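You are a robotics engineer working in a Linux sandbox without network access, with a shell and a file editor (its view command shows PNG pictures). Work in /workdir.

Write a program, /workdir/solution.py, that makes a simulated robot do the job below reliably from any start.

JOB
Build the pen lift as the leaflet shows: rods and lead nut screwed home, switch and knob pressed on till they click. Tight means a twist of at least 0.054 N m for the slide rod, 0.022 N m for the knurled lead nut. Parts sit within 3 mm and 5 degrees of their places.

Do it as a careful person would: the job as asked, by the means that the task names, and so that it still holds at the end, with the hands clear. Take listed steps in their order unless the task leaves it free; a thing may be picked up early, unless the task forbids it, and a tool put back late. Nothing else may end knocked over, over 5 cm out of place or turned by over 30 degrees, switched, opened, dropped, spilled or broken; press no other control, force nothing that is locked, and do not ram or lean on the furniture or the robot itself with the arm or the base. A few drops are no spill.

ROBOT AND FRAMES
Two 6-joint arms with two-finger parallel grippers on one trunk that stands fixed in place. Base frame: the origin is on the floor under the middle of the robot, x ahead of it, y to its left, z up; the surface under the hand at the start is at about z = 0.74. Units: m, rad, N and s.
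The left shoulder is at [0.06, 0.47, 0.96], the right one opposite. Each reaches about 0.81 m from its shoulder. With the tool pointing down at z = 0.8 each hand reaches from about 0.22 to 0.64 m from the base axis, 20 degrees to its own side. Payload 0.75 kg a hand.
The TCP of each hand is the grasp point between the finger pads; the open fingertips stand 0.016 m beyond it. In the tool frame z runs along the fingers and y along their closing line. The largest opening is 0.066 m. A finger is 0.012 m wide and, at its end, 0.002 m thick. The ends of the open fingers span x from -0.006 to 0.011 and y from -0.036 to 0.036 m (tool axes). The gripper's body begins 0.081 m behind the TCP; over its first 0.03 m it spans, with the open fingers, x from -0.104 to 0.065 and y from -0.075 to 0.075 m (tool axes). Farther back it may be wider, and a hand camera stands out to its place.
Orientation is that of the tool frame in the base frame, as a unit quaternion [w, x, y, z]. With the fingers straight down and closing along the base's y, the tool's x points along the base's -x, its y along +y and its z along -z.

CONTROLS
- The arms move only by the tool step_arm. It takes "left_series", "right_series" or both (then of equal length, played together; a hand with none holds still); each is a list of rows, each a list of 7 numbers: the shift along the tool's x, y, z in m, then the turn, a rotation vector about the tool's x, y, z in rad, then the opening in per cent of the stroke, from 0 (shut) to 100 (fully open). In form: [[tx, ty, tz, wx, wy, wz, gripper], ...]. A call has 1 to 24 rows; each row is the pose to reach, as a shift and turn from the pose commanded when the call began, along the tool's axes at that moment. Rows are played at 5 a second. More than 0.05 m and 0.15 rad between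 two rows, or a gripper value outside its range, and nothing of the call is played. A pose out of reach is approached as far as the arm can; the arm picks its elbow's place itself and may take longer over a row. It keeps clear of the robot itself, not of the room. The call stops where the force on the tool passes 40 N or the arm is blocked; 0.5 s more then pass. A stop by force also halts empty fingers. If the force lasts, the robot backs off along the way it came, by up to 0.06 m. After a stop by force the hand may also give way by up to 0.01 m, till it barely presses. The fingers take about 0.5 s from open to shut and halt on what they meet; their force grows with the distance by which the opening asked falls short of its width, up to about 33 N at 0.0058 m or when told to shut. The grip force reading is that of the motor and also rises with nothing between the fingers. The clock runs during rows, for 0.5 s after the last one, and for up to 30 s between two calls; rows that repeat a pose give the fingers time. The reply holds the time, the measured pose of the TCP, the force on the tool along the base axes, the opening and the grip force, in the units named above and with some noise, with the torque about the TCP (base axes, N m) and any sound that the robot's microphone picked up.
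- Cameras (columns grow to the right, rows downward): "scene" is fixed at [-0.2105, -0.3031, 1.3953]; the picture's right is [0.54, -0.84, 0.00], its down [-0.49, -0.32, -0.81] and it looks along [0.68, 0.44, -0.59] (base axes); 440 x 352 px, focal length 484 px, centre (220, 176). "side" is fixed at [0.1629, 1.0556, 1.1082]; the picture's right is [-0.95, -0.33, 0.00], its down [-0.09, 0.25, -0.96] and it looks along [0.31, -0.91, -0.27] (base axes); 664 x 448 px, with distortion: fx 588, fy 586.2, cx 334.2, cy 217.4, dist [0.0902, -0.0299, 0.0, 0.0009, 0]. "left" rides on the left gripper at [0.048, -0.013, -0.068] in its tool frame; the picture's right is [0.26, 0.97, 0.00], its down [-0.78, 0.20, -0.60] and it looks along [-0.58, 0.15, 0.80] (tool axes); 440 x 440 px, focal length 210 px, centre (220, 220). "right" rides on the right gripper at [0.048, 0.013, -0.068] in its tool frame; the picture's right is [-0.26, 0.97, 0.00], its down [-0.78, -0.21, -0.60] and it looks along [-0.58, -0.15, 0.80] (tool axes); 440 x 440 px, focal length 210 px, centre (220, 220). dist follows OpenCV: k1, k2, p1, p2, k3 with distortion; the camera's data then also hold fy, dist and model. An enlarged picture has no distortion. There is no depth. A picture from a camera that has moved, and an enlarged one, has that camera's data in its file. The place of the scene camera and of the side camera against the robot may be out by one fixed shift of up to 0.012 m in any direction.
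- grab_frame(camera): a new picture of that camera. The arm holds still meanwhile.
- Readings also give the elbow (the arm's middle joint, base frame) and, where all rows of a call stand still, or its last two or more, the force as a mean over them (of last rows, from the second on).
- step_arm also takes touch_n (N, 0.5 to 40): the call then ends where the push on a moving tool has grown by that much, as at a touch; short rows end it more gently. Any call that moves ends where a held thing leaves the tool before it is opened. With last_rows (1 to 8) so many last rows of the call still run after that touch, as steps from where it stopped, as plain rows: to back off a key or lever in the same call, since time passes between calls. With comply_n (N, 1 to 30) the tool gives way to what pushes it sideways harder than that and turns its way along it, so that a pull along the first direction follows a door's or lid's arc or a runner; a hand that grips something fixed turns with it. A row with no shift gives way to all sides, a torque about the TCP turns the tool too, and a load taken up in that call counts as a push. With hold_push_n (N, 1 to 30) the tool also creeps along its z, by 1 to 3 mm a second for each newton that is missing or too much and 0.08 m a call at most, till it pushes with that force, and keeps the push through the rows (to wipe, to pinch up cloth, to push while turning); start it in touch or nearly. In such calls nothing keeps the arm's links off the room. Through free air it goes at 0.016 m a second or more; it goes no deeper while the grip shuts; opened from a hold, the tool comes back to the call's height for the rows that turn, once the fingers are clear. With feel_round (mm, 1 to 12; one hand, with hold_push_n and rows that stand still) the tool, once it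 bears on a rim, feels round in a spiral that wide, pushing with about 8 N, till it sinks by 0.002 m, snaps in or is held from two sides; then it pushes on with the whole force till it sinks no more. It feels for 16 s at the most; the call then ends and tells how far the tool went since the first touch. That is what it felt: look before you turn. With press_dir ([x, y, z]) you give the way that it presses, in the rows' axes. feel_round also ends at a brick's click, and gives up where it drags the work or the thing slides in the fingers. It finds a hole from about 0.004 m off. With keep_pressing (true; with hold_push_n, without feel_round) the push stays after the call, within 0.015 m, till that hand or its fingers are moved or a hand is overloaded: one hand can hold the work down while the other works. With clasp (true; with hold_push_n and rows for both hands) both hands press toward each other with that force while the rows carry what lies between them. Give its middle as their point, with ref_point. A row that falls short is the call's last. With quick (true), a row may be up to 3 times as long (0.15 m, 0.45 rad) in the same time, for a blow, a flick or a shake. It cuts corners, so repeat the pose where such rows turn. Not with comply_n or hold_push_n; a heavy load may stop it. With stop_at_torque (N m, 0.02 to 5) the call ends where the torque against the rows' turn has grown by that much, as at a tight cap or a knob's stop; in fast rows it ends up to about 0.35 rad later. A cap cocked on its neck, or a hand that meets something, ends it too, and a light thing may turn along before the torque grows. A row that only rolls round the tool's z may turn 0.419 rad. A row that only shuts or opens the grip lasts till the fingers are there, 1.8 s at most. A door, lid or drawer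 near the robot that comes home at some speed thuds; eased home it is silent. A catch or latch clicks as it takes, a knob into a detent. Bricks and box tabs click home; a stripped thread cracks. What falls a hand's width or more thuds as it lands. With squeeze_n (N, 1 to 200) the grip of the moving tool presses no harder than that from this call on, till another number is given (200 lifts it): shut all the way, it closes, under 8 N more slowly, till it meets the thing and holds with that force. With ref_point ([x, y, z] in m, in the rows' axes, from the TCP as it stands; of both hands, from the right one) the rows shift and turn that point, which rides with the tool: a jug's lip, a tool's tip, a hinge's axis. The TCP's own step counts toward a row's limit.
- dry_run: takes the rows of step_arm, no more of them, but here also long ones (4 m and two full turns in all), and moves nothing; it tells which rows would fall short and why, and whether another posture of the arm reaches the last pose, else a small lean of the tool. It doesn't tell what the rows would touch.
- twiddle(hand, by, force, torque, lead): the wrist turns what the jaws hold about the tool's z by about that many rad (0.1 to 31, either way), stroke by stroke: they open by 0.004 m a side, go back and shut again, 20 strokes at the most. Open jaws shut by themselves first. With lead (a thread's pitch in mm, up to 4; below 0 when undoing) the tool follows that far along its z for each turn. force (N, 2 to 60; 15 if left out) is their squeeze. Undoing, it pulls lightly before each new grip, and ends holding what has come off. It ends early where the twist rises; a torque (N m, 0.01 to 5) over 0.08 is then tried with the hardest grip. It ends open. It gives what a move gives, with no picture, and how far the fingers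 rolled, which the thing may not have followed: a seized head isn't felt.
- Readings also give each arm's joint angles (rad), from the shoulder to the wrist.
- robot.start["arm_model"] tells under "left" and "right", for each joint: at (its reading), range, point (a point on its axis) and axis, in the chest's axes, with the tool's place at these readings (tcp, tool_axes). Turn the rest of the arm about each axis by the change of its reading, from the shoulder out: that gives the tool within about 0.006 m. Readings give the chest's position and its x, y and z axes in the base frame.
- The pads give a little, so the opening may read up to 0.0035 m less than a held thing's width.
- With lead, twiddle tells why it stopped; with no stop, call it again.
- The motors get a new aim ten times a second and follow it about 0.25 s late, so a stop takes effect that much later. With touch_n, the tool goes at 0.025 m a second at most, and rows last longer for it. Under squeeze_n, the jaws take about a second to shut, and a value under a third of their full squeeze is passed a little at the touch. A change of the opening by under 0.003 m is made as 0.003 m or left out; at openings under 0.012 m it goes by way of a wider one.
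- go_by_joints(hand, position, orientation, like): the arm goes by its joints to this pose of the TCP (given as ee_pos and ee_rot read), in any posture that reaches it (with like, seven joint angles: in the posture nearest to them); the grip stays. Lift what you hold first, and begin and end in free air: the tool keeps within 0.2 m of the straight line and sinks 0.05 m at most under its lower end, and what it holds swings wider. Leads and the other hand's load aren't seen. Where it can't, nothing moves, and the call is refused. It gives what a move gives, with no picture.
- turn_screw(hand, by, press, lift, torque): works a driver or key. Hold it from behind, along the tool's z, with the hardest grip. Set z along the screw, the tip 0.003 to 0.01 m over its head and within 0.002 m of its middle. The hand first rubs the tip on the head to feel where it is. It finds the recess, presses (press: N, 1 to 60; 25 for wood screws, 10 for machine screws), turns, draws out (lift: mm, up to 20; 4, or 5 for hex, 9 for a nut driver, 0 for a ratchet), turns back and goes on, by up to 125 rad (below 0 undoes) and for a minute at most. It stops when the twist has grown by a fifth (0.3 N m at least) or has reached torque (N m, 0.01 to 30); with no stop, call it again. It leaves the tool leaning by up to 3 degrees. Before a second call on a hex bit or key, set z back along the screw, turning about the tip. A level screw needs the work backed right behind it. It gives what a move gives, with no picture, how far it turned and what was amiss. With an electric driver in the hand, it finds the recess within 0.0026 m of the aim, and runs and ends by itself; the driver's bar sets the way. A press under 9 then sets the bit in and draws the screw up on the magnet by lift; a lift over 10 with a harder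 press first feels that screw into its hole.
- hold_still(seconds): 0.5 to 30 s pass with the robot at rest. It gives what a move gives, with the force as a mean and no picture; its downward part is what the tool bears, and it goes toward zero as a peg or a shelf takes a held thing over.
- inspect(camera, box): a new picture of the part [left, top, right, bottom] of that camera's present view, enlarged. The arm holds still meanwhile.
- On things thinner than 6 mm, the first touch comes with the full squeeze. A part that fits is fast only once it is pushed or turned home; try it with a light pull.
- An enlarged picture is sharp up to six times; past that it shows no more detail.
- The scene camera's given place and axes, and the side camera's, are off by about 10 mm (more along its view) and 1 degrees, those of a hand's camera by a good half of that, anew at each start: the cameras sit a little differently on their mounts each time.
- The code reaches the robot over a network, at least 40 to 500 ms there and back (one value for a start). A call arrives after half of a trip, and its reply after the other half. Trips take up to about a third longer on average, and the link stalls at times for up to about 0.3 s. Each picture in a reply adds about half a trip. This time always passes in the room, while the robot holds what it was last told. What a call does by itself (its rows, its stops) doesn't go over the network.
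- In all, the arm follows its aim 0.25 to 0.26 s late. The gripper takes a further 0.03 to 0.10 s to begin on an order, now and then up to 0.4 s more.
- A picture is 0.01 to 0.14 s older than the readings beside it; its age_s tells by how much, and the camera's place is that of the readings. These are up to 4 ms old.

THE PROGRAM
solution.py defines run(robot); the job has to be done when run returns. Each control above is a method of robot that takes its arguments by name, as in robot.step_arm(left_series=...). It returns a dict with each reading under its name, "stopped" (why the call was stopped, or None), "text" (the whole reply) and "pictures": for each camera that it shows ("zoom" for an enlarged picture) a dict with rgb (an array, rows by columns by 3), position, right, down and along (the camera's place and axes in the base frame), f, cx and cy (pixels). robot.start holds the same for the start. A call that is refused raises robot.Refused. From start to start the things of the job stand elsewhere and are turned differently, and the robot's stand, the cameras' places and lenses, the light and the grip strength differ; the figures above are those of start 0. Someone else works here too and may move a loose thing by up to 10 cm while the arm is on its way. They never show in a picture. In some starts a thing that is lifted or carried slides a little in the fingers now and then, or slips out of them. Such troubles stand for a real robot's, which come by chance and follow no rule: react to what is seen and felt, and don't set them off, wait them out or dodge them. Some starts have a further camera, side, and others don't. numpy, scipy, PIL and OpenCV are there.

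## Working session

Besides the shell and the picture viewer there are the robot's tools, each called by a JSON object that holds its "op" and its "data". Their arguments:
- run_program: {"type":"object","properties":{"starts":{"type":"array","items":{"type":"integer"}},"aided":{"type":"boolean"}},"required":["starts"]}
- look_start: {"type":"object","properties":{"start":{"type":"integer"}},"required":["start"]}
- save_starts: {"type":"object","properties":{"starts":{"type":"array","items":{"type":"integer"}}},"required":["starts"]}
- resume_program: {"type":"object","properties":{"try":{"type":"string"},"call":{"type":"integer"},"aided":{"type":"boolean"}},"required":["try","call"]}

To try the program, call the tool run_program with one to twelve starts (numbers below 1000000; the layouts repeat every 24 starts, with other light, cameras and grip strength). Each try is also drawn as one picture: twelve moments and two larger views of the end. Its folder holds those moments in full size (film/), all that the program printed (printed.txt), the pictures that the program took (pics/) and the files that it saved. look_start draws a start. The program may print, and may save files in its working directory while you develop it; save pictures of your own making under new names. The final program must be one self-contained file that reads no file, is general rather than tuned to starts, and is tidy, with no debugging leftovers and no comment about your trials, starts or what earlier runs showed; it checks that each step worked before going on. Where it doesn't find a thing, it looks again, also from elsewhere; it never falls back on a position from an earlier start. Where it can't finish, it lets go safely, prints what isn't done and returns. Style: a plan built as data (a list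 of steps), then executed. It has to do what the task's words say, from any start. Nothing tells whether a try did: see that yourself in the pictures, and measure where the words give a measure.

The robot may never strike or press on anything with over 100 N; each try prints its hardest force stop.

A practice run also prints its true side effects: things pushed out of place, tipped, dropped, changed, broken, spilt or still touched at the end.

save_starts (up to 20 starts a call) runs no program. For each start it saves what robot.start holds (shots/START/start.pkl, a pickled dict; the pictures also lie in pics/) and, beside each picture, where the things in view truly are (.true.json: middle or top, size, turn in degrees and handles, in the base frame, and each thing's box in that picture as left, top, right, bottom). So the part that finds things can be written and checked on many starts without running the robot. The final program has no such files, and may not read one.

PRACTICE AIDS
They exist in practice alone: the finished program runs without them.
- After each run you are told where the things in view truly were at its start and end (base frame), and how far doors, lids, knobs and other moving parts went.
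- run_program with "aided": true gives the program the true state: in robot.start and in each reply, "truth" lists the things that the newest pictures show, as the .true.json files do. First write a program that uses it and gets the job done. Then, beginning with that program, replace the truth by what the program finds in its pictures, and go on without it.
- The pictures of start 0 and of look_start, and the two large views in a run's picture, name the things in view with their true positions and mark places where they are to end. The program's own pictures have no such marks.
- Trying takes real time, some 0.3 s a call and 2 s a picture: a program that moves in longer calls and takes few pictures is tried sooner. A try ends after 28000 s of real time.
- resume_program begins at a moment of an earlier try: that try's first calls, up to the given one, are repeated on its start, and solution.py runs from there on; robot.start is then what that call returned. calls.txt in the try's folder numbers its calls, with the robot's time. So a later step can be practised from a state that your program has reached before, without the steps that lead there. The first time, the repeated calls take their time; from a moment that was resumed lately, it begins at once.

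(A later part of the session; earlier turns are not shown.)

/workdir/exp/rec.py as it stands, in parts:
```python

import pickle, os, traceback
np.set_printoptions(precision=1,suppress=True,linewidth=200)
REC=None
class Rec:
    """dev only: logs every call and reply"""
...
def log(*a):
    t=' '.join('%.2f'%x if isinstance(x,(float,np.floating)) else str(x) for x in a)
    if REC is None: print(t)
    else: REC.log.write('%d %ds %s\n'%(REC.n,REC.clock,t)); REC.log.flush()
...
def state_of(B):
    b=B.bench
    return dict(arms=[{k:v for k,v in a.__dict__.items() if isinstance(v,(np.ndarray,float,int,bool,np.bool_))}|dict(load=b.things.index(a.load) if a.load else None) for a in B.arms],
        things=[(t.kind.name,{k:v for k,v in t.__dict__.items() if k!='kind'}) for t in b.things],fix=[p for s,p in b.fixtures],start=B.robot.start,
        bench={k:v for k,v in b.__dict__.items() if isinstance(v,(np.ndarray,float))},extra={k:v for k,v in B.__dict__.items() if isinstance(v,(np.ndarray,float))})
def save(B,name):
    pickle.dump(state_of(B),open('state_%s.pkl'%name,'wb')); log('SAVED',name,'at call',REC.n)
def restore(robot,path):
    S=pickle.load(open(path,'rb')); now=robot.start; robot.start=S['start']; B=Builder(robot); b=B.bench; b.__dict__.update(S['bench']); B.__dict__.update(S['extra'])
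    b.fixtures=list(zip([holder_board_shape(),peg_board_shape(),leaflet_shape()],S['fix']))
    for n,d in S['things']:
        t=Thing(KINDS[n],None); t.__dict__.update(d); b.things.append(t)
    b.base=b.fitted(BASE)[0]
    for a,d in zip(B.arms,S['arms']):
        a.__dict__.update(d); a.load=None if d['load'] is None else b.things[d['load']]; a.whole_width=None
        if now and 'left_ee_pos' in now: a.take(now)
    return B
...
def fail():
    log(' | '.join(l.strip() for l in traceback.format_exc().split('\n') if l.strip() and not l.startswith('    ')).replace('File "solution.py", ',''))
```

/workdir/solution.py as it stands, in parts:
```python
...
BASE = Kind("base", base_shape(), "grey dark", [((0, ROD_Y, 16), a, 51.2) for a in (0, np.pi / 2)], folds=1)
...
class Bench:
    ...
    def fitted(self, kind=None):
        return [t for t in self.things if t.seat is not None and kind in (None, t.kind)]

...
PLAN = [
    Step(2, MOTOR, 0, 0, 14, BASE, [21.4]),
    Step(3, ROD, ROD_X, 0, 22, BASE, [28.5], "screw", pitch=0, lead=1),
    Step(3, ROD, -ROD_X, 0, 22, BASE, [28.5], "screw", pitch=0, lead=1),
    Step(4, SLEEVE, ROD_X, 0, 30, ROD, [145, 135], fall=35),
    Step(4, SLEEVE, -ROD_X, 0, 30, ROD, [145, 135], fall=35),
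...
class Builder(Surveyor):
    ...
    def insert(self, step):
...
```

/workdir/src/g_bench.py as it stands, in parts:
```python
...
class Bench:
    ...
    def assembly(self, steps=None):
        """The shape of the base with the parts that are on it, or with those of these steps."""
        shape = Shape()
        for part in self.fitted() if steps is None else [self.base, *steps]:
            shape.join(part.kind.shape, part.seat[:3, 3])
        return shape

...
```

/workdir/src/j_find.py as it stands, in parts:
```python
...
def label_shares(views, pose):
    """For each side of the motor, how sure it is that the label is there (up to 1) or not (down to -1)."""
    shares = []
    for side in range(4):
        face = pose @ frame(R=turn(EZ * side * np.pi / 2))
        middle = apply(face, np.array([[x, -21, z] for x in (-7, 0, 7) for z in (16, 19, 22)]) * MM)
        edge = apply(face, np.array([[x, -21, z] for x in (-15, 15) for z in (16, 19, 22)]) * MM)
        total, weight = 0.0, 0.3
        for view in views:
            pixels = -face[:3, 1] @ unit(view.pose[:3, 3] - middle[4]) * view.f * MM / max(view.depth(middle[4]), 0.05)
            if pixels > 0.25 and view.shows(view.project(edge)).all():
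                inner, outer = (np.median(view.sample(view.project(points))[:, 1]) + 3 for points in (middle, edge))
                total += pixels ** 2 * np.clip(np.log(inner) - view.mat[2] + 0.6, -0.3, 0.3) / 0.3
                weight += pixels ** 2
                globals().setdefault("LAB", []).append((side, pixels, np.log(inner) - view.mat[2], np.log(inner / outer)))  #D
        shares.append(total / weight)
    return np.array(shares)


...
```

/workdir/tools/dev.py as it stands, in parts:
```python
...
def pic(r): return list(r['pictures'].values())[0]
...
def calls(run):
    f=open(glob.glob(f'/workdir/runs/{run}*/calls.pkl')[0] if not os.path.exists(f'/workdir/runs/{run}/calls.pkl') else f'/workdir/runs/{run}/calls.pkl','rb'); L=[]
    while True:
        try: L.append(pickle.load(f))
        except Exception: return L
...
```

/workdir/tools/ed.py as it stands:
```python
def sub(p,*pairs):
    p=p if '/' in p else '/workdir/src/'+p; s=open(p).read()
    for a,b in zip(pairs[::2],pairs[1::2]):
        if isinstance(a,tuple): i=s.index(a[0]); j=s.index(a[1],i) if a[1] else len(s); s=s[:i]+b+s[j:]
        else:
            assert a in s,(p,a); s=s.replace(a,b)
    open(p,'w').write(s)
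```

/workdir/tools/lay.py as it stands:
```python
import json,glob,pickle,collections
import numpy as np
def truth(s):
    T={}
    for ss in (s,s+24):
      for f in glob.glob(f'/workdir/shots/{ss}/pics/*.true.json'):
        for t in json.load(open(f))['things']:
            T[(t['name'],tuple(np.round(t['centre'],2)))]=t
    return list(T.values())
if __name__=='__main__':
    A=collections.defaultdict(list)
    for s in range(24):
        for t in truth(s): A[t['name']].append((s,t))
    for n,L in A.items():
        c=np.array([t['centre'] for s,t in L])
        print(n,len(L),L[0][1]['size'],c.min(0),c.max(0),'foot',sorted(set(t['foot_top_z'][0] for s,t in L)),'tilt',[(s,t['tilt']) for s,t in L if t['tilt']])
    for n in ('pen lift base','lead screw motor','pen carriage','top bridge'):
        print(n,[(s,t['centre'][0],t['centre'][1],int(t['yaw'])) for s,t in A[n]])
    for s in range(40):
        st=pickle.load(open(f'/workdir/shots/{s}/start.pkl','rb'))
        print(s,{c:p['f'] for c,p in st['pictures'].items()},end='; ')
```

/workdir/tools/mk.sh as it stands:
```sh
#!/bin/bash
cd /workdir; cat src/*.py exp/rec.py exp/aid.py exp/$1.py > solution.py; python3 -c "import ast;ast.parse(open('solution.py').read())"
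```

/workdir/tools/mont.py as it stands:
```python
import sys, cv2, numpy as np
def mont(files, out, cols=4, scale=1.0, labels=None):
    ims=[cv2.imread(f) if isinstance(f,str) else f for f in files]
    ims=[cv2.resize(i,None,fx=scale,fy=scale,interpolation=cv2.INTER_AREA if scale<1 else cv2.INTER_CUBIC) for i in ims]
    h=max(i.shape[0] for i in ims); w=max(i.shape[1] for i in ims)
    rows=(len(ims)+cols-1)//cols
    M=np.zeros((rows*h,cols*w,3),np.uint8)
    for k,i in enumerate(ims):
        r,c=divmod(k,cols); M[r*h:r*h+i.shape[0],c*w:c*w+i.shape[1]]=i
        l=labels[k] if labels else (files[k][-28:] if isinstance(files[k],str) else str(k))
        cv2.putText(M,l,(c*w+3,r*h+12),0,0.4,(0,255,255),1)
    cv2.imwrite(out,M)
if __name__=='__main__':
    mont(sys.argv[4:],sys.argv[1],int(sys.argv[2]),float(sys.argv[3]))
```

```bash
cd /workdir; cat tools/ed.py; cat tools/dev.py; cat exp/aid.py | head -20; cat exp/e13.py; cat tools/dbg.py
```

```text
def sub(p,*pairs):
    p=p if '/' in p else '/workdir/src/'+p; s=open(p).read()
    for a,b in zip(pairs[::2],pairs[1::2]):
        if isinstance(a,tuple): i=s.index(a[0]); j=s.index(a[1],i) if a[1] else len(s); s=s[:i]+b+s[j:]
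        else:
            assert a in s,(p,a); s=s.replace(a,b)
    open(p,'w').write(s)
import sys,pickle,glob,json,os
sys.path.insert(0,'/workdir/tools')
for _f in sorted(glob.glob('/workdir/src/*.py')): exec(compile(open(_f).read(),_f,'exec'))
from mont import mont
exec(open("/workdir/exp/rec.py").read())
np.set_printoptions(precision=2,suppress=True,linewidth=200)
def campose(p):
    U,_,V=np.linalg.svd(np.array([p['right'],p['down'],p['along']]).T); return frame(p['position'],U@V)
def pic(r): return list(r['pictures'].values())[0]
def draw(view,items,s=2,screens=()):
    im=cv2.resize(view.rgb[:,:,::-1],None,fx=s,fy=s,interpolation=cv2.INTER_CUBIC)
    cols=[(255,0,255),(0,255,255),(255,255,0),(0,255,0)]
    for k,(sh,T) in enumerate(items):
        _,_,uv,_=visible_edges(view,sh,T,screens)
        for u in uv: cv2.circle(im,tuple((((u+.5)*s-.5)*16).astype(int).tolist()),10 if s<2 else 16,cols[k%4],-1,cv2.LINE_AA,4)
    return im
def ortho(view,T,x0,x1,y0,y1,z,res):
    X,Y=np.meshgrid(np.arange(x0,x1,res),np.arange(y1,y0,-res))
    uv=view.project(apply(T,np.stack([X,Y,0*X+z],-1)*MM)).astype(np.float32)
    im=cv2.remap(view.rgb[:,:,::-1].copy(),uv,None,cv2.INTER_CUBIC)
    g=10 if res>0.1 else 2
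    if res>0.4: g=20
    for x in range(int(np.ceil(x0/g))*g,x1,g):
        for y in range(int(np.ceil(y0/g))*g,y1,g):
            cv2.circle(im,(int((x-x0)/res),int((y1-y)/res)),2 if x%(5*g)==0 and y%(5*g)==0 else 1,(0,0,255) if x==0 or y==0 else (255,255,0),-1)
    return im
def calls(run):
    f=open(glob.glob(f'/workdir/runs/{run}*/calls.pkl')[0] if not os.path.exists(f'/workdir/runs/{run}/calls.pkl') else f'/workdir/runs/{run}/calls.pkl','rb'); L=[]
    while True:
        try: L.append(pickle.load(f))
        except Exception: return L
def unjpg(p):
    return dict(p,rgb=cv2.imdecode(p['rgb'],1)[:,:,::-1]) if np.ndim(p['rgb'])<3 else p
def readpose(r,h):
    q=r[h+'_ee_rot']; return frame(r[h+'_ee_pos'],Rotation.from_quat([*q[1:],q[0]]).as_matrix())
from plot import plot,grid
NOM=dict(left=np.array([13,1,6,-47,-11,-5])*1e-3,right=np.array([-6,1.4,4.5,22,-3,15])*1e-3)
class Fake:
    def __init__(s,st): s.start=st
def replay(run,nominal=False,upto=None):
    """arms and hand views (with .index, .tag) of a recorded run"""
    L=calls(run)[:upto]; A={h:Arm(Fake(L[0][3]),h) for h in ('left','right')}; V=[]
    if nominal:
        for h in A: A[h].offsets=NOM[h].copy()
    for i,(n,t,kw,r) in enumerate(L):
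        if n in('grab_frame','inspect'):
            if kw['camera'] in A: v=A[kw['camera']].view_of(unjpg(pic(r))); v.index,v.tag=i,t; V.append(v)
        else:
            for a in A.values(): a.take(r)
    return A,V,L
from lay import truth
def surveyed(s):
    C=pickle.load(open('/workdir/view/cal.pkl','rb'))[s]; A,V,L=replay(f'013_start{s}' if s<12 else f'015_start{s}')
    for a,o,m in zip(A.values(),C[0],C[2]): a.offsets,a.mount=o,m
    for v in V: v.pose=v.arm.pose_at(v.q)@v.arm.mount
    return A,V,C[1]
def tinted(s):
    A,V,P=surveyed(s)
    for a in A.values(): a.mat=mat_hue([v for v in V if v.arm is a])
    return A,[tint(v) for v in V],P
def replay_from(run,state):
    """views of a resumed run by call number, with the builder of a saved state"""
    B=restore(Fake(None),f'/workdir/runs/{state}.pkl'); A={a.hand:a for a in B.arms}; V={}
    for i,(n,t,kw,r) in enumerate(calls(run)):
        if n in('grab_frame','inspect'):
            if kw['camera'] in A: V[i]=A[kw['camera']].view_of(unjpg(pic(r))); V[i].width=A[kw['camera']].width
        elif 'left_ee_pos' in r:
            for a in A.values(): a.take(r)
    return B,V
exec(open("/workdir/exp/aid.py").read())
def benched(s):
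    A,V,P=tinted(s); b=Bench(); b.level=P[0][2,3]
    b.fixtures=[(holder_board_shape(),P[0]),(peg_board_shape(),P[1]),(leaflet_shape(),pickle.load(open('/workdir/view/leaflet.pkl','rb'))[s])]
    b.bare=votes(V[::2],[share_of(v.tint,'mat') for v in V[::2]],table_grid(.005,b.level))>.6
    return A,V,b
def found(s,b):
    b.things=[Thing(KINDS[n],T) for n,T in pickle.load(open(f'/workdir/view/found{s}.pkl','rb'))]; b.base=b.things[0]; return b.things

NAMES={'pen lift base':BASE,'lead screw motor':MOTOR,'pen carriage':CARRIAGE,'stop sleeve':SLEEVE,'linear bearing':BUSH,'rubber bumper':BUMPER,'top bridge':BRIDGE,
 'red-sealed bearing':BEARING,'plotter pen':PEN,'copper pen weight':WEIGHT,'slide rod':ROD,'knurled lead nut':NUT}
def things_of(tr,level):
    out=[]
    for t in tr:
        k=NAMES[t['name']]; T=upright(*t['centre'][:2],t['foot_top_z'][0]-.74+level,np.radians(t['yaw']))
        if k is CARRIAGE: T=T@frame([0,.0205,0])
        out.append(Thing(k,T)); out[-1].t=t
    return out
def aided_builder(robot):
    """dev: calibration from the stored survey, things from the truth"""
    import sys; sys.path.insert(0,'/workdir/tools'); from lay import truth
    s=int(os.getcwd().split('start')[-1])%24; off,P,mounts=pickle.load(open('/workdir/view/cal.pkl','rb'))[s]
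    B=Builder(robot); b=B.bench
    for a,o,m in zip(B.arms,off,mounts): a.offsets,a.mount=o,m
    b.level=P[0][2,3]; b.fixtures=[(holder_board_shape(),P[0]),(peg_board_shape(),P[1])]
    b.base=Thing(BASE,P[2]); b.base.seat=np.eye(4); b.things=[b.base]+[t for t in things_of(truth(s),b.level) if t.kind is not BASE]
    g=table_grid(b.CELL,0); b.bare=(g[...,0]>.26)&(g[...,0]<.58)&(abs(g[...,1])<.4)
    return B
FROM=("024_start0",8)
def run(robot):
    robot=Rec(robot); B=restore(robot,'/workdir/runs/%s/state_%d.pkl'%FROM)
    for i in range(FROM[1],len(PLAN)):
        try:
            st=PLAN[i]; do_step(B,st); peek(B,apply(B.bench.base.pose,[0,0,.11]),.08,('side',)); told(st.kind.name.split()[-1],'base'); save(B,i+1)
        except Exception:
            fail(); peek(B,apply(B.bench.base.pose,[0,0,.11]),.08); told(st.kind.name.split()[-1],'base'); save(B,'f%d'%i)
            try:
                for a in B.arms:
                    if a.pose[2,3]<1:
                        a.grip(a.width+10*MM)
                        if a.load: a.load.hold,a.load.seat=None,st.seat; a.load=None; B.bench.move_base(B.bench.base.pose)
                        B.withdraw(a,.06)
            except Exception: fail()
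# dbg.py RUN cols scale [lo hi | pattern...]
import sys,glob,os
sys.path.insert(0,'/workdir/tools'); from mont import mont
if os.path.exists('/workdir/view/m.png'): os.remove('/workdir/view/m.png')
F=sorted(glob.glob(f'/workdir/runs/{sys.argv[1]}/dbg/*.jpg') or glob.glob(f'/workdir/runs/{sys.argv[1]}*/dbg/*.jpg')); A=sys.argv[4:]
num=lambda f:int(os.path.basename(f)[:4])
def ok(f,a):
    if ':' in a: lo,hi=map(int,a.split(':')); return lo<=num(f)<=hi
    return num(f)==int(a) if a.isdigit() else a in os.path.basename(f)
if A: F=[f for f in F if any(ok(f,a) for a in A)]
F=F[:60]
import cv2
def sq(f):
    im=cv2.imread(f); h,w=im.shape[:2]; m=min(h,w); return cv2.resize(im[(h-m)//2:(h+m)//2,(w-m)//2:(w+m)//2],(440,440))
mont([sq(f) for f in F],'/workdir/view/m.png',int(sys.argv[2]),float(sys.argv[3]),[f.split('start')[1].split('/')[0]+' '+os.path.basename(f)[:-4] for f in F])
```

```bash
cd /workdir; cat > /tmp/p.py <<'E'
import sys; sys.path.insert(0,'/workdir/tools')
from ed import sub
sub('j_find.py','np.clip(np.log(inner) - view.mat[2] + 0.6, -0.3, 0.3) / 0.3','np.clip(np.log(inner / outer) / 0.25 - 1, -1, 1)')
sub('/workdir/exp/rec.py',"fix=[p for s,p in b.fixtures],","fix=[p for s,p in b.fixtures],planned=[p for s,p in b.planned],",
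 "    b.base=b.fitted(BASE)[0]\n","    b.base=b.fitted(BASE)[0]; b.planned=[(b.assembly(PLAN),p) for p in S.get('planned',[])]\n",
 "log('SAVED',name,'at call',REC.n)","log('SAVED',name,'at call',REC.n,'cpu %d mem %d'%(time.process_time(),resource.getrusage(0).ru_maxrss/1e3))",
 "import pickle, os, traceback","import pickle, os, traceback, resource")
E
python3 /tmp/p.py
cat > exp/e15.py <<'E'
_run=run
def run(robot):
    try: _run(Rec(robot))
    except Exception: fail(); print('CRASH',traceback.format_exc()[-300:])
    log('END cpu %d mem %d'%(time.process_time(),resource.getrusage(0).ru_maxrss/1e3))
E
sed -i 's# exp/aid.py##' tools/mk.sh; tools/mk.sh e15; python3 -m pyflakes solution.py 2>&1 | head; free -m; nproc
```

```text
python3.13: No module named pyflakes
               total        used        free      shared  buff/cache   available
Mem:            3984         364        3410          13         434        3619
Swap:              0           0           0
2
```

{"op": "run_program", "data": {"starts": [49,52]}}

```text
start 49: the program ran to its end; ended at 516 s after 298 calls; force stops 0; side effects: none; picture: runs/026_start49/film.png
truly, at the start (base frame, m): pen lift base middle [0.424, 0.192, 0.755], turned -86.0 degrees; lead screw motor middle [0.659, 0.515, 0.817], turned 16.0 degrees; pen carriage middle [0.327, 0.399, 0.759], turned -92.0 degrees; stop sleeve middle [0.527, 0.448, 0.757], turned -16.0 degrees; linear bearing middle [0.452, 0.07, 0.754], turned 110.0 degrees; rubber bumper middle [0.558, 0.236, 0.745], turned -101.0 degrees; stop sleeve middle [0.399, 0.429, 0.766], turned -92.0 degrees; linear bearing middle [0.328, -0.16, 0.763], turned -135.0 degrees; rubber bumper middle [0.42, -0.05, 0.754], turned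 -90.0 degrees; top bridge middle [0.388, -0.227, 0.746], turned -174.0 degrees; red-sealed bearing middle [0.42, -0.106, 0.758], turned -90.0 degrees; plotter pen middle [0.4, 0.342, 0.803], turned -92.0 degrees; copper pen weight middle [0.57, -0.116, 0.747], turned 139.0 degrees; slide rod middle [0.466, 0.407, 0.81], turned -92.0 degrees; slide rod middle [0.464, 0.342, 0.81], turned -92.0 degrees; knurled lead nut middle [0.31, -0.05, 0.757], turned -76.0 degrees
truly, at the end (base frame, m): pen lift base middle [0.424, 0.192, 0.755], turned -86.0 degrees; lead screw motor middle [0.434, 0.193, 0.831], turned -177.0 degrees; pen carriage middle [0.327, 0.399, 0.759], turned -92.0 degrees; stop sleeve middle [0.527, 0.448, 0.757], turned -16.0 degrees; linear bearing middle [0.452, 0.07, 0.754], turned 110.0 degrees; rubber bumper middle [0.558, 0.236, 0.745], turned -101.0 degrees; stop sleeve middle [0.399, 0.429, 0.766], turned -92.0 degrees; linear bearing middle [0.328, -0.16, 0.763], turned -135.0 degrees; rubber bumper middle [0.42, -0.05, 0.754], turned -90.0 degrees; top bridge middle [0.388, -0.227, 0.746], turned -174.0 degrees; red-sealed bearing middle [0.42, -0.106, 0.758], turned -90.0 degrees; plotter pen middle [0.4, 0.342, 0.803], turned -92.0 degrees; copper pen weight middle [0.57, -0.116, 0.747], turned 139.0 degrees; slide rod middle [0.466, 0.407, 0.81], turned -92.0 degrees; slide rod middle [0.464, 0.342, 0.81], turned -92.0 degrees; knurled lead nut middle [0.31, -0.05, 0.757], turned -76.0 degrees
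Trying again: the motor is not in its place.
Stopping: no motor is to be found. Not fitted: motor, slide rod, slide rod, stop sleeve, stop sleeve, carriage, linear bearing, linear bearing, lead nut, switch, bumper, bumper, bridge, red bearing, knob, pen, weight.

start 52: the program ran to its end; ended at 1901 s after 939 calls; force stops 0; side effects: none; picture: runs/026_start52/film.png
truly, at the start (base frame, m): pen lift base middle [0.512, 0.207, 0.755], turned -88.0 degrees; lead screw motor middle [0.465, 0.615, 0.817], turned -58.0 degrees; pen carriage middle [0.37, 0.434, 0.759], turned -92.0 degrees; stop sleeve middle [0.602, 0.421, 0.757], turned 72.0 degrees; linear bearing middle [0.301, -0.168, 0.754], turned -131.0 degrees; rubber bumper middle [0.604, -0.002, 0.745], turned -7.0 degrees; stop sleeve middle [0.441, 0.465, 0.766], turned -92.0 degrees; linear bearing middle [0.306, 0.154, 0.754], turned -172.0 degrees; rubber bumper middle [0.47, 0.0, 0.754], turned -90.0 degrees; top bridge middle [0.405, 0.07, 0.76], turned -90.0 degrees; red-sealed bearing middle [0.47, -0.056, 0.758], turned -90.0 degrees; plotter pen middle [0.443, 0.378, 0.803], turned -92.0 degrees; copper pen weight middle [0.342, -0.081, 0.756], turned -7.0 degrees; slide rod middle [0.509, 0.443, 0.81], turned -92.0 degrees; slide rod middle [0.507, 0.378, 0.81], turned -92.0 degrees; knurled lead nut middle [0.621, -0.151, 0.748], turned 65.0 degrees
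truly, at the end (base frame, m): pen lift base middle [0.51, 0.219, 0.755], turned -86.0 degrees; lead screw motor middle [0.52, 0.22, 0.831], turned -86.0 degrees; pen carriage middle [0.5, 0.218, 0.814], turned -86.0 degrees; stop sleeve middle [0.524, 0.168, 0.787], turned 75.0 degrees; linear bearing middle [0.517, 0.272, 0.822], turned -73.0 degrees; rubber bumper middle [0.604, -0.002, 0.745], turned -7.0 degrees; stop sleeve middle [0.517, 0.271, 0.787], turned 24.0 degrees; linear bearing middle [0.524, 0.168, 0.822], turned 84.0 degrees; rubber bumper middle [0.47, 0.0, 0.754], turned -90.0 degrees; top bridge middle [0.405, 0.07, 0.76], turned -90.0 degrees; red-sealed bearing middle [0.47, -0.056, 0.758], turned -90.0 degrees; plotter pen middle [0.443, 0.378, 0.803], turned -92.0 degrees; copper pen weight middle [0.342, -0.081, 0.756], turned -7.0 degrees; slide rod middle [0.517, 0.271, 0.824], turned -157.0 degrees; slide rod middle [0.524, 0.168, 0.824], turned -4.0 degrees; knurled lead nut middle [0.52, 0.22, 0.835], turned 125.0 degrees
Step 2: the motor is in place.
Step 3: the slide rod is in place.
Trying again: the slide rod is not where it was.
Step 3: the slide rod is in place.
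Step 4: the stop sleeve is in place.
Step 4: the stop sleeve is in place.
Step 5: the carriage is in place.
Step 6: the linear bearing is in place.
Step 6: the linear bearing is in place.
Trying again: the left arm was stopped: stopped in row 7 (left hand): the held thing left the tool; the commanded pose is now the measured one.
Trying again: there is no room to take the lead nut.
Trying again: there is no room to take the lead nut.
Trying again: there is no room to take the lead nut.
Trying again: there is no room to take the lead nut.
Trying again: there is no room to take the lead nut.
Trying again: there is no room to take the lead nut.
Trying again: there is no room to take the lead nut.
Trying again: there is no room to take the lead nut.
Stopping: there is no room to take the lead nut. Not fitted: lead nut, switch, bumper, bumper, bridge, red bearing, knob, pen, weight.
```

```bash
cd /workdir; cut -c1-330 runs/026_start49/log.txt
```

```text
59 73s calibrated 19 0.43 [ 13.8   0.7   2.  -27.5  -1.   39.6] [ -3.    7.   -5.8  -6.5  25.6 -12.7]
59 73s calibrated 32 0.74 [ 15.5  -0.2   4.3 -28.1  -4.2  38.9] [ -4.6   3.9   1.   -4.8  21.8 -11.7]
59 73s calibrated 32 0.64 [ 15.5  -0.8   4.1 -27.8  -3.6  38.7] [ -4.6   3.2   1.   -4.7  22.5 -11.5]
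59 73s calibrated 49 0.83 [ 14.9  -3.4   8.6 -27.5  -7.5  39. ] [ -3.9   4.7   0.9  -5.   21.8 -11.1]
59 73s found [('motor', (0.9861761617660523, 2, np.float64(1.5268397619464253), '')), ('carriage', (1.2424411761760712, 3, np.float64(0.24820660016449236), (520, 324, np.float64(1.0)))), ('bridge', (1.2009487736225128, 4, np.float64(0.6217095004845113), (714, 581, np.float64(1.0)))), ('pen', (1.1647112655639649, 2, np.float64(0.
122 169s found [('motor', (0.9814037072658539, 2, np.float64(1.1822792178069685), '')), ('carriage', (1.2340408849716187, 3, np.float64(0.29875409480409065), (526, 315, np.float64(1.0)))), ('bridge', (1.1914282429218293, 4, np.float64(0.6211691609369986), (727, 579, np.float64(1.0)))), ('pen', (1.1226567614078522, 3, np.float64(
122 169s label [-8.8 -0.4  0.  -4.3]
122 169s SAVED s at call 122 cpu 76 mem 879
125 206s front sup 0.66 n 514 [ 0.1 -0.1  0.2] [-0. -0. -0.]
125 206s SAVED 0 at call 125 cpu 77 mem 879
125 206s == pick motor left cost 0.44 lean 10.00 tilt 0.00
128 211s hover motor sup 0.68 n 376 [ 0.2  0.8 -0.2] [-0.1 -0.3  0.1]
133 220s gripped [-0.4 -0.4 -0.3] 7.40 26.10
135 222s held motor sup 0.71 n 335 [ 1.1 -0.1 -1.2] [-0.2 -2.4 -0. ]
138 231s held motor sup 0.74 n 332 [-0.7  0.   3. ] [1.1 0.1 3.3]
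139 231s whole sup 0.83 n 375 [-0.9  0.5  0.7] [-0.  -0.  -0.1]
140 231s mouth motor sup 0.70 n 132 [-0. -0. -0.] [0.  0.  0.1]
141 234s over entry [0.5 0.4 0. ]
142 236s entered 7.40 [-0.1 -0.2 -1.8]
143 241s wiggled [-0.9  0.3 -5.9]
144 243s down [-0.6  0.7  1.2]
150 257s front sup 0.66 n 416 [-0.   0.1  0.2] [-0. -0. -0.]
151 257s placed motor sup 0.74 n 349 [ 0.6 -0.2  0.5] [ 0.3 -0.7 -0.6]
151 257s Traceback (most recent call last): | line 2095, in attempt | line 2177, in fit_part | <run_path>.Trouble: the motor is not in its place
174 295s found []
231 373s found [('motor', None)]
234 391s found [('motor', None)]
240 413s found [('motor', None)]
297 494s found [('motor', None)]
297 494s found [('motor', None)]
297 494s Traceback (most recent call last): | line 2287, in run | line 2095, in attempt | line 2160, in fit_part | <run_path>.GivingUp: no motor is to be found
298 516s END cpu 131 mem 879
```

```bash
cd /workdir; grep -v "found\|calibrated" runs/026_start52/log.txt | sed 's/  */ /g' | cut -c1-170 | head -200
```

```text
125 214s label [-5.8 -5.5 8.9 -9.6]
125 214s SAVED s at call 125 cpu 83 mem 905
128 251s front sup 0.69 n 507 [ 0.2 -0.1 0.3] [-0. -0. -0.1]
128 251s SAVED 0 at call 128 cpu 83 mem 905
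128 251s == pick motor left cost 0.02 lean 0.00 tilt 0.00
131 259s hover motor sup 0.66 n 369 [ 0.6 0.2 -1.4] [-0.1 -0.5 -0.3]
135 268s gripped [-0.2 -0.3 1.2] 7.40 32.70
137 270s held motor sup 0.74 n 278 [ 0.3 0.1 -0.2] [-0.1 -0.2 -0.2]
139 276s held motor sup 0.76 n 279 [ 0.2 -0. -0.1] [-0.1 -0.1 -0. ]
140 276s whole sup 0.80 n 333 [-0.5 -0.3 0.7] [-0. -0. 0.2]
141 276s mouth motor sup 0.56 n 116 [-0. -0. 0.] [-0. -0. 0.1]
144 283s over entry [ 0.4 0.3 -0. ]
145 286s entered 7.40 [ 0.8 -0.1 -0.3]
146 291s wiggled [-1.8 1.1 -6.5]
147 293s down [-0.8 0.7 1. ]
152 302s front sup 0.71 n 419 [0.2 0.5 0.3] [-0. -0. -0.]
153 302s placed motor sup 0.73 n 349 [ 1.1 -0.9 0.7] [ 0.1 -0.6 -0.2]
153 302s SAVED 1 at call 153 cpu 84 mem 905
153 302s == pick slide rod left cost 0.02 lean 0.00 tilt 0.00
156 310s hover slide rod sup 0.73 n 141 [-0.7 -2.4 0.7] [-0.8 -0.5 0. ]
160 318s gripped [0.3 0.4 0.7] 8.90 33.50
162 321s held slide rod sup 0.78 n 140 [-1.2 0. 0.1] [-0.7 -0.5 0. ]
165 333s held slide rod sup 0.88 n 140 [ 0. 0. -0.] [-0.1 -0. -0. ]
166 333s mouth slide rod sup 0.39 n 52 [-0.9 -0.6 0. ] [-0. 0. -0.]
170 341s over entry [-0.1 0.3 -0.6]
171 344s entered 6.50 [-0.6 0.6 1.5]
174 355s pulled 0.92 4.91 0.86
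178 368s turned 1.85 [0.5 0.3 3.2] [0.15, 0.36, 0.02]
182 381s turned 2.77 [-0.4 0.2 4. ] [-0.32, -0.27, 0.08]
186 395s turned 3.69 [ 1. -0. 1.7] [0.14, 0.43, 0.0]
190 408s turned 4.62 [-0.5 0.4 0. ] [0.02, 0.29, 0.03]
194 421s turned 5.54 [ 0.1 0.1 -0.5] [0.12, 0.38, 0.0]
198 434s turned 6.46 [-0. 0.1 -0.8] [-0.17, 0.02, 0.09]
202 447s turned 7.39 [-1.3 0.4 -1.5] [0.15, 0.36, 0.04]
209 462s torques [0.06, 0.15, 0.13, 0.09]
214 470s torques [0.02, 0.08, 0.01, 0.04]
214 470s twist 0.080
219 481s front sup 0.70 n 672 [-0.3 -0.4 0.2] [ 0. 0. -0.]
220 481s placed slide rod sup 0.81 n 169 [-0.5 -0.3 -0.2] [-0. -0.6 0. ]
220 481s SAVED 2 at call 220 cpu 87 mem 905
220 481s == pick slide rod left cost 0.44 lean 1.55 tilt 5.96
223 487s hover slide rod sup 0.20 n 141 [ 1.7 3.7 -0.1] [ 2.7 -1.1 0.1]
223 487s Traceback (most recent call last): | line 2095, in attempt | line 2161, in fit_part | line 1912, in pick | <run_path>.Trouble: the slide rod is not where it was
248 528s == pick slide rod left cost 0.02 lean 0.00 tilt 0.00
250 533s hover slide rod sup 0.83 n 141 [-0.9 -0.4 0.1] [-0.6 -0.2 -0. ]
253 539s gripped [ 0.4 -0.4 -0.8] 8.50 33.30
255 542s held slide rod sup 0.79 n 140 [-0.7 -0. -0.3] [-0.3 -0.3 0. ]
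257 547s held slide rod sup 0.78 n 140 [-0.1 0.1 0.2] [-0.1 0.1 -0. ]
258 547s mouth slide rod sup 0.44 n 52 [-0.8 -0.3 -0. ] [ 0. -0. 0.]
261 553s over entry [-0.1 0.2 -0.6]
262 556s entered 6.50 [-0.2 0.8 0.7]
265 566s pulled 0.92 5.87 0.39
269 579s turned 1.85 [-1.1 1.8 5.7] [0.02, 0.07, 0.03]
273 592s turned 2.77 [-1.4 1.5 5.3] [-0.12, 0.17, 0.05]
277 605s turned 3.69 [-0.3 1.7 4.7] [0.03, -0.06, 0.07]
281 618s turned 4.62 [-1. 1.7 2.9] [-0.04, 0.28, 0.06]
285 631s turned 5.54 [-1.2 1.9 2. ] [-0.04, -0.16, -0.01]
289 644s turned 6.46 [-1.4 1.8 1.3] [-0.05, 0.22, 0.15]
293 657s ** step_arm {'stopped': 'stopped in row 15 (left hand): the held thing left the tool; the commanded pose is now the measured one'}
293 657s Traceback (most recent call last): | line 2243, in screw | line 2217, in sweep | line 688, in follow | line 672, in play | <run_path>.Trouble: the left arm was s
301 672s torques [-0.01, -0.04, -0.11, -0.06]
306 680s torques [-0.05, -0.05, 0.08, 0.09]
306 680s twist -0.110
311 690s front sup 0.63 n 797 [-2.2 12.2 0.2] [ 0. -0. 2.3]
312 690s placed slide rod sup 0.54 n 169 [0. 1. 0.4] [-0.5 -0. 0.1]
312 690s SAVED 3 at call 312 cpu 93 mem 905
312 690s == pick stop sleeve left cost 0.71 lean 20.00 tilt 0.00
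315 699s hover stop sleeve sup 0.72 n 157 [-1.5 0.1 0.1] [-0. -0.6 0. ]
318 705s gripped [-0.5 0.2 -0. ] 16.60 33.10
320 708s held stop sleeve sup 0.52 n 110 [-0. 0.2 0.5] [-0.1 1.6 0. ]
322 712s held stop sleeve sup 0.59 n 114 [ 0.6 0. -1. ] [ 0.6 -1.8 -0.1]
323 712s mouth stop sleeve sup 0.57 n 73 [-0.1 1. 0. ] [-0. 0. 0.]
327 720s over entry [-0.5 -0.1 -0.3]
328 723s entered 115.00 [ 1. 0.6 -0.9]
329 728s wiggled [ 0.3 1.9 -5.9]
330 730s entered 105.00 [-1.3 0.6 -7.6]
331 735s down [-1.5 0.1 -1.4]
336 745s front sup 0.58 n 904 [0. 0.6 0.4] [ 0. -0. 0.2]
337 745s placed stop sleeve sup 0.69 n 107 [-0.1 0. -0.2] [-0.3 -0.1 -0.1]
337 745s SAVED 4 at call 337 cpu 96 mem 905
337 745s == pick stop sleeve left cost 1.15 lean 30.00 tilt 0.00
341 756s hover stop sleeve sup 0.70 n 131 [-0.2 0.3 -0.5] [-0.1 -0.3 0. ]
344 762s gripped [ 0.4 0.3 -0.1] 16.60 33.20
346 765s held stop sleeve sup 0.62 n 114 [-0.7 0.1 0.8] [-0.5 -0.9 0.1]
349 774s held stop sleeve sup 0.67 n 113 [0.1 0. 0. ] [-0. 0. 0.]
350 774s mouth stop sleeve sup 0.59 n 72 [-0.2 0.1 0. ] [-0. 0. -0.]
353 780s over entry [0.2 0.3 0.6]
354 782s entered 115.00 [-1.7 1.2 -5.4]
355 785s entered 105.00 [-1.3 1.1 -5.2]
356 790s down [-0.6 -0.2 1.3]
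361 798s front sup 0.62 n 913 [-0.2 -0.6 0.3] [-0. 0. -0.2]
362 798s placed stop sleeve sup 0.75 n 107 [-0.4 0.2 -0.3] [-0.1 -0.4 0. ]
362 798s SAVED 5 at call 362 cpu 99 mem 905
362 798s == pick carriage left cost 0.42 lean 10.00 tilt 0.00
365 807s hover carriage sup 0.88 n 248 [-0.3 0.1 0. ] [-0.3 -0.7 0. ]
371 818s gripped [ 0.2 0. -0.1] 28.90 33.00
373 820s held carriage sup 0.82 n 219 [ 1.1 -0.1 -0.1] [ 0.7 -0.1 -0.2]
375 826s held carriage sup 0.83 n 219 [ 0.1 -0. -0. ] [0.1 0.1 0. ]
376 826s whole sup 0.66 n 720 [-0.1 -0.8 -0.8] [-0. -0. 0.4]
377 826s mouth carriage sup 0.64 n 38 [-0.2 0.1 0. ] [-0. -0. -0.]
381 835s over entry [ 0.3 -0.3 0.8]
382 838s entered 104.00 [-0.2 0.6 -3.1]
384 842s entered 81.00 [-1.4 -0.1 -7.2]
385 844s entered 71.00 [-1.5 0.7 -5.8]
387 848s entered 54.00 [-1.3 1.1 -7.7]
388 851s down [-1.6 1.5 -4.1]
393 862s front sup 0.66 n 616 [0.3 0.6 0.2] [-0. -0. 0.]
394 862s placed carriage sup 0.89 n 295 [-0.6 -0.1 0.3] [-0.1 -0.4 0.4]
394 862s SAVED 6 at call 394 cpu 101 mem 905
394 862s == pick linear bearing left cost 0.35 lean 10.00 tilt 0.00
397 869s hover linear bearing sup 0.63 n 182 [-0.1 0.1 0.7] [ 0. -0.2 0. ]
400 875s gripped [-0.2 0.1 0.5] 17.80 33.10
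402 877s held linear bearing sup 0.55 n 116 [0.1 0.1 0.5] [-0.1 0.1 -0. ]
404 882s held linear bearing sup 0.60 n 114 [ 0.4 -0.1 -0.8] [0.3 0.6 0. ]
405 882s mouth linear bearing sup 0.59 n 76 [-0.9 -0.1 0. ] [-0. -0. -0.]
407 887s over entry [-0.1 -0.2 0.2]
408 890s entered 77.00 [-1.6 1.7 -7.9]
409 892s entered 67.00 [-1.4 0.5 -3.9]
411 898s entered 12.00 [-1.1 0.5 -3.1]
412 899s down [-0.5 0.3 1.2]
418 913s front sup 0.64 n 1004 [-0.5 0.1 0.4] [-0. -0. 0.2]
419 913s placed linear bearing sup 0.70 n 119 [ 0.5 -0.1 -0.4] [-0.1 0.5 -0. ]
419 913s SAVED 7 at call 419 cpu 103 mem 905
419 913s == pick linear bearing left cost 1.52 lean 30.00 tilt 0.00
422 921s hover linear bearing sup 0.63 n 189 [-1.5 0.3 2.1] [ 0.2 -0.2 0. ]
428 932s gripped [ 0.5 -0.5 -0.5] 17.80 32.60
430 934s held linear bearing sup 0.74 n 134 [-0. 0. -1.6] [ 0.5 -0.1 -0. ]
433 942s held linear bearing sup 0.64 n 134 [ 0.2 -0. -0.3] [-0.4 -2.3 0.1]
434 942s mouth linear bearing sup 0.59 n 72 [0.1 0. 0. ] [ 0. 0. -0.]
436 946s over entry [-0.2 -0. 0. ]
437 949s entered 77.00 [-0.2 0.4 -4.9]
438 951s entered 67.00 [-1.8 0.5 -4.3]
440 957s entered 12.00 [-1.8 -0. -3.3]
441 959s down [-1.4 -0.1 1.3]
446 967s front sup 0.66 n 1031 [ 0.1 -0.6 0.2] [-0. -0. -0.3]
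447 967s placed linear bearing sup 0.67 n 119 [ 0.8 -0.3 -0.3] [ 0.3 0.5 -0. ]
447 967s SAVED 8 at call 447 cpu 104 mem 905
447 967s == pick lead nut right cost 1.08 lean 30.00 tilt 0.00
450 977s hover lead nut sup 0.54 n 178 [-1.3 0. 1.4] [ 0.2 -0.9 -0. ]
456 988s gripped [0.4 0.3 0.1] 20.40 33.70
458 990s held lead nut sup 0.67 n 129 [ 0.9 0.1 -2.5] [-0.1 0.8 0. ]
458 990s put down 3.45 [310. 90. 740.7]
460 996s held lead nut sup 0.65 n 129 [0. 0. 0.] [ 0.1 -0. -0. ]
463 1003s == pick lead nut left cost 0.02 lean 0.00 tilt 0.00
466 1014s hover lead nut sup 0.53 n 183 [0.6 3.4 0.7] [0.4 0.6 0. ]
470 1021s gripped [0.1 0.8 0.1] 20.40 33.40
472 1024s held lead nut sup 0.58 n 147 [ 1. -0. -1.6] [ 0.5 -0.8 -0. ]
474 1030s held lead nut sup 0.57 n 147 [-0.1 -0.1 0.1] [ 0.3 -0.2 -0. ]
475 1030s mouth lead nut sup 0.67 n 38 [-0.1 -0.3 0. ] [-0. 0. 0.]
476 1033s over entry [0.4 0.3 0.1]
477 1036s entered 88.00 [-0.6 0.7 -8.3]
479 1041s entered 38.00 [-1. 0.3 -6.1]
481 1045s entered 7.50 [0. 0.5 0.9]
482 1048s ** step_arm {'stopped': 'stopped in row 7 (left hand): the held thing left the tool; the commanded pose is now the measured one'}
482 1048s Traceback (most recent call last): | line 2095, in attempt | line 2172, in fit_part | line 2228, in screw | line 2217, in sweep | line 688, in follow | line 672
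574 1226s Traceback (most recent call last): | line 2095, in attempt | line 2161, in fit_part | line 2061, in choose | <run_path>.Trouble: there is no room to take the le
643 1355s Traceback (most recent call last): | line 2095, in attempt | line 2161, in fit_part | line 2061, in choose | <run_path>.Trouble: there is no room to take the le
712 1483s Traceback (most recent call last): | line 2095, in attempt | line 2161, in fit_part | line 2061, in choose | <run_path>.Trouble: there is no room to take the le
781 1611s Traceback (most recent call last): | line 2095, in attempt | line 2161, in fit_part | line 2061, in choose | <run_path>.Trouble: there is no room to take the le
846 1725s Traceback (most recent call last): | line 2095, in attempt | line 2161, in fit_part | line 2061, in choose | <run_path>.Trouble: there is no room to take the le
857 1748s Traceback (most recent call last): | line 2095, in attempt | line 2161, in fit_part | line 2061, in choose | <run_path>.Trouble: there is no room to take the le
926 1873s Traceback (most recent call last): | line 2095, in attempt | line 2161, in fit_part | line 2061, in choose | <run_path>.Trouble: there is no room to take the le
937 1894s Traceback (most recent call last): | line 2095, in attempt | line 2161, in fit_part | line 2061, in choose | <run_path>.Trouble: there is no room to take the le
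938 1894s Traceback (most recent call last): | line 2287, in run | line 2101, in attempt | line 2095, in attempt | line 2161, in fit_part | line 2061, in choose | <run_pa
939 1901s END cpu 202 mem 905
```

```bash
cd /workdir; cat > tools/cl.py <<'E'
# cl.py RUN lo:hi ... : print calls
import sys; sys.path.insert(0,'/workdir/tools')
from dev import *
L=calls(sys.argv[1])
for a in sys.argv[2:]:
    lo,hi=map(int,a.split(':'))
    for i in range(lo,min(hi+1,len(L))):
        n,t,kw,r=L[i]
        h='right' if 'right_series' in kw or kw.get('hand')=='right' else 'left'
        if 'left_ee_pos' in r:
            S=kw.get(h+'_series')
            print(i,n[:4],h[0],'%.1f'%r['clock'],len(S) if S else '', 'g%.0f'%(S[-1][6]*.66) if S else '',{k:v for k,v in kw.items() if k in('quick','squeeze_n')} or '',np.round(np.array(r[h+'_ee_pos'])*1e3,1),'q5 %.2f'%r[h+'_joint angles'][6],'w %.1f'%(r[h+'_gripper_width']*1e3),r[h+'_finger_force'],r[h+'_ft_force'],r[h+'_torque'][2],(r['stopped'] or '')[:60])
        else: print(i,n,kw,pic(r)['f'],pic(r)['cx'])
E
python3 tools/cl.py 026_start52 285:307 479:492
```

```text
285 step l 631.8 20 g0 {'quick': True} [518.5 265.3 875.7] q5 -2.90 w 8.9 32.9 [4.6, -3.0, 0.7] -0.01 
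286 step l 633.4 3 g16 {'squeeze_n': 200} [518.9 265.9 874.9] q5 -2.91 w 15.5 0.0 [4.0, -2.6, -1.3] 0.02 
287 step l 638.3 20 g16 {'quick': True} [518.5 265.3 875.6] q5 2.90 w 15.5 0.0 [11.4, -5.6, -4.1] -0.02 
288 step l 640.0 3 g0 {'squeeze_n': 35} [518.7 265.9 875.5] q5 2.90 w 8.9 32.6 [19.2, -6.0, -0.3] -0.06 
289 step l 644.9 20 g0 {'quick': True} [518.1 265.3 874.9] q5 -2.90 w 8.9 33.2 [9.9, -3.6, 0.1] 0.15 
290 step l 646.4 3 g16 {'squeeze_n': 200} [517.9 265.7 874.4] q5 -2.90 w 15.5 0.0 [13.6, -5.6, 1.2] 0.01 
291 step l 651.4 20 g16 {'quick': True} [517.9 265.7 874.2] q5 2.90 w 15.5 0.1 [20.0, -7.4, -1.5] 0.01 
292 step l 653.0 3 g0 {'squeeze_n': 35} [518.  266.3 874.3] q5 2.90 w 8.9 33.3 [13.2, -4.3, -0.7] 0.01 
293 step l 657.1 20 g0 {'quick': True} [530.  281.  875.9] q5 -1.43 w 0.0 25.7 [7.3, -3.4, 0.6] 0.02 stopped in row 15 (left hand): the held thing left the tool;
294 go_b l 658.2    [530.  281.  875.8] q5 -1.43 w 0.0 25.9 [5.0, -1.3, -0.6] -0.03 
295 step l 659.9 3 g16 {'squeeze_n': 200} [530.2 281.1 875.9] q5 -1.43 w 15.9 0.0 [4.8, -2.6, -0.3] 0.01 
296 step l 664.0 16 g16 {'quick': True} [523.3 263.4 877.7] q5 2.89 w 16.3 1.2 [23.6, -9.3, -4.2] -0.15 
297 step l 665.7 3 g0 {'squeeze_n': 35} [524.6 268.9 879.5] q5 2.89 w 0.0 23.7 [27.3, -8.4, -3.3] -0.14 
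298 step l 667.3 4 g0  [525.  267.9 879.2] q5 2.77 w 0.0 23.5 [-12.0, 7.2, 1.4] -0.01 
299 step l 669.0 4 g0  [524.  266.6 878.2] q5 2.64 w 0.0 24.1 [3.9, 0.5, 6.8] -0.04 
300 step l 670.7 4 g0  [523.1 266.  877.5] q5 2.53 w 0.0 23.9 [11.7, -4.1, 9.2] -0.11 
301 step l 672.3 4 g0  [522.2 264.6 875.2] q5 2.40 w 0.0 23.3 [11.4, -5.8, 7.2] -0.06 
302 step l 674.0 3 g16 {'squeeze_n': 200} [519.7 265.7 872.3] q5 2.40 w 15.9 0.1 [-6.4, 0.8, 1.9] 0.03 
303 step l 675.6 4 g16  [524.2 266.4 877. ] q5 2.29 w 15.9 0.1 [12.0, -4.8, -3.1] -0.05 
304 step l 677.3 4 g16  [522.3 266.  873.4] q5 2.16 w 15.9 0.1 [3.8, -1.7, 4.9] -0.05 
305 step l 679.0 4 g16  [521.4 267.5 874.1] q5 2.04 w 15.9 0.0 [11.7, -4.7, -4.0] 0.08 
306 step l 680.6 4 g16  [524.  264.7 875.2] q5 1.92 w 16.3 1.1 [-10.3, 4.4, 2.4] 0.09 
307 step l 682.1 3 g16 {'squeeze_n': 200} [524.1 264.4 875.1] q5 1.92 w 16.3 0.4 [-9.4, 3.1, 2.4] 0.01 
479 step l 1041.0 8 g0  [525.2 225.6 872.5] q5 0.51 w 20.4 33.2 [-2.0, 1.4, 2.5] 0.01 
480 step l 1043.1 6 g0  [526.1 225.6 851.5] q5 0.51 w 20.4 33.6 [2.2, -0.3, 5.2] -0.01 
481 step l 1045.7 8 g0  [526.2 226.2 848.9] q5 0.51 w 20.4 33.0 [-9.7, 5.2, 11.1] 0.0 
482 step l 1048.4 10 g0 {'quick': True} [523.3 245.  851.3] q5 2.32 w 0.0 25.7 [-6.6, 3.2, -0.1] -0.07 stopped in row 7 (left hand): the held thing left the tool; 
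483 inspect {'camera': 'scene', 'box': [96, 112, 182, 199]} 1819.2 547.7
484 go_b l 1050.0    [520.8 244.4 851. ] q5 2.31 w 0.0 25.6 [-11.0, 4.7, -2.8] -0.08 
485 step l 1051.6 3 g29 {'squeeze_n': 200} [522.4 245.1 851.1] q5 2.31 w 29.2 0.2 [-0.3, 1.0, -0.6] -0.06 
486 step l 1054.9 12 g29  [521.9 244.9 910.8] q5 2.30 w 28.9 0.1 [0.2, 0.2, -7.8] 0.0 
487 step l 1059.2 17 g29  [ 293.2  551.  1029.1] q5 -0.41 w 28.9 0.0 [10.1, 4.3, 1.5] 0.07 
488 step r 1064.1 20 g32  [400.3  18.5 981.6] q5 -0.74 w 32.2 0.1 [-10.8, -17.7, -5.4] -0.07 
489 step r 1065.7 3 g66  [401.   19.9 982.2] q5 -0.74 w 65.9 0.2 [-12.1, -18.9, -6.3] 0.0 
490 grab_frame {'camera': 'right'} 210.1 220.0
491 inspect {'camera': 'right', 'box': [114, 116, 247, 249]} 695.1 350.7
492 step r 1071.6 20 g66  [ 297.9 -565.  1027.5] q5 -0.32 w 65.9 0.2 [8.8, -2.4, 1.8] 0.0 
```

```bash
cd /workdir; ls runs/026_start52/ runs/026_start52/film; du -sh runs; df -h /workdir | tail -1; python3 tools/dbg.py 026_start52 4 0.6 472:575
```

```text
runs/026_start52/:
calls.pkl
calls.txt
dbg
film
film.png
log.txt
pics
printed.txt
solution.py
state_0.pkl
state_1.pkl
state_2.pkl
state_3.pkl
state_4.pkl
state_5.pkl
state_6.pkl
state_7.pkl
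state_8.pkl
state_s.pkl

runs/026_start52/film:
00_0s.png
01_46s.png
02_84s.png
03_180s.png
04_309s.png
05_435s.png
06_672s.png
07_872s.png
08_1076s.png
09_1325s.png
10_1556s.png
11_1901s.png
1.5G	runs
/dev/vda        252G  3.1G   79G   4% /
```

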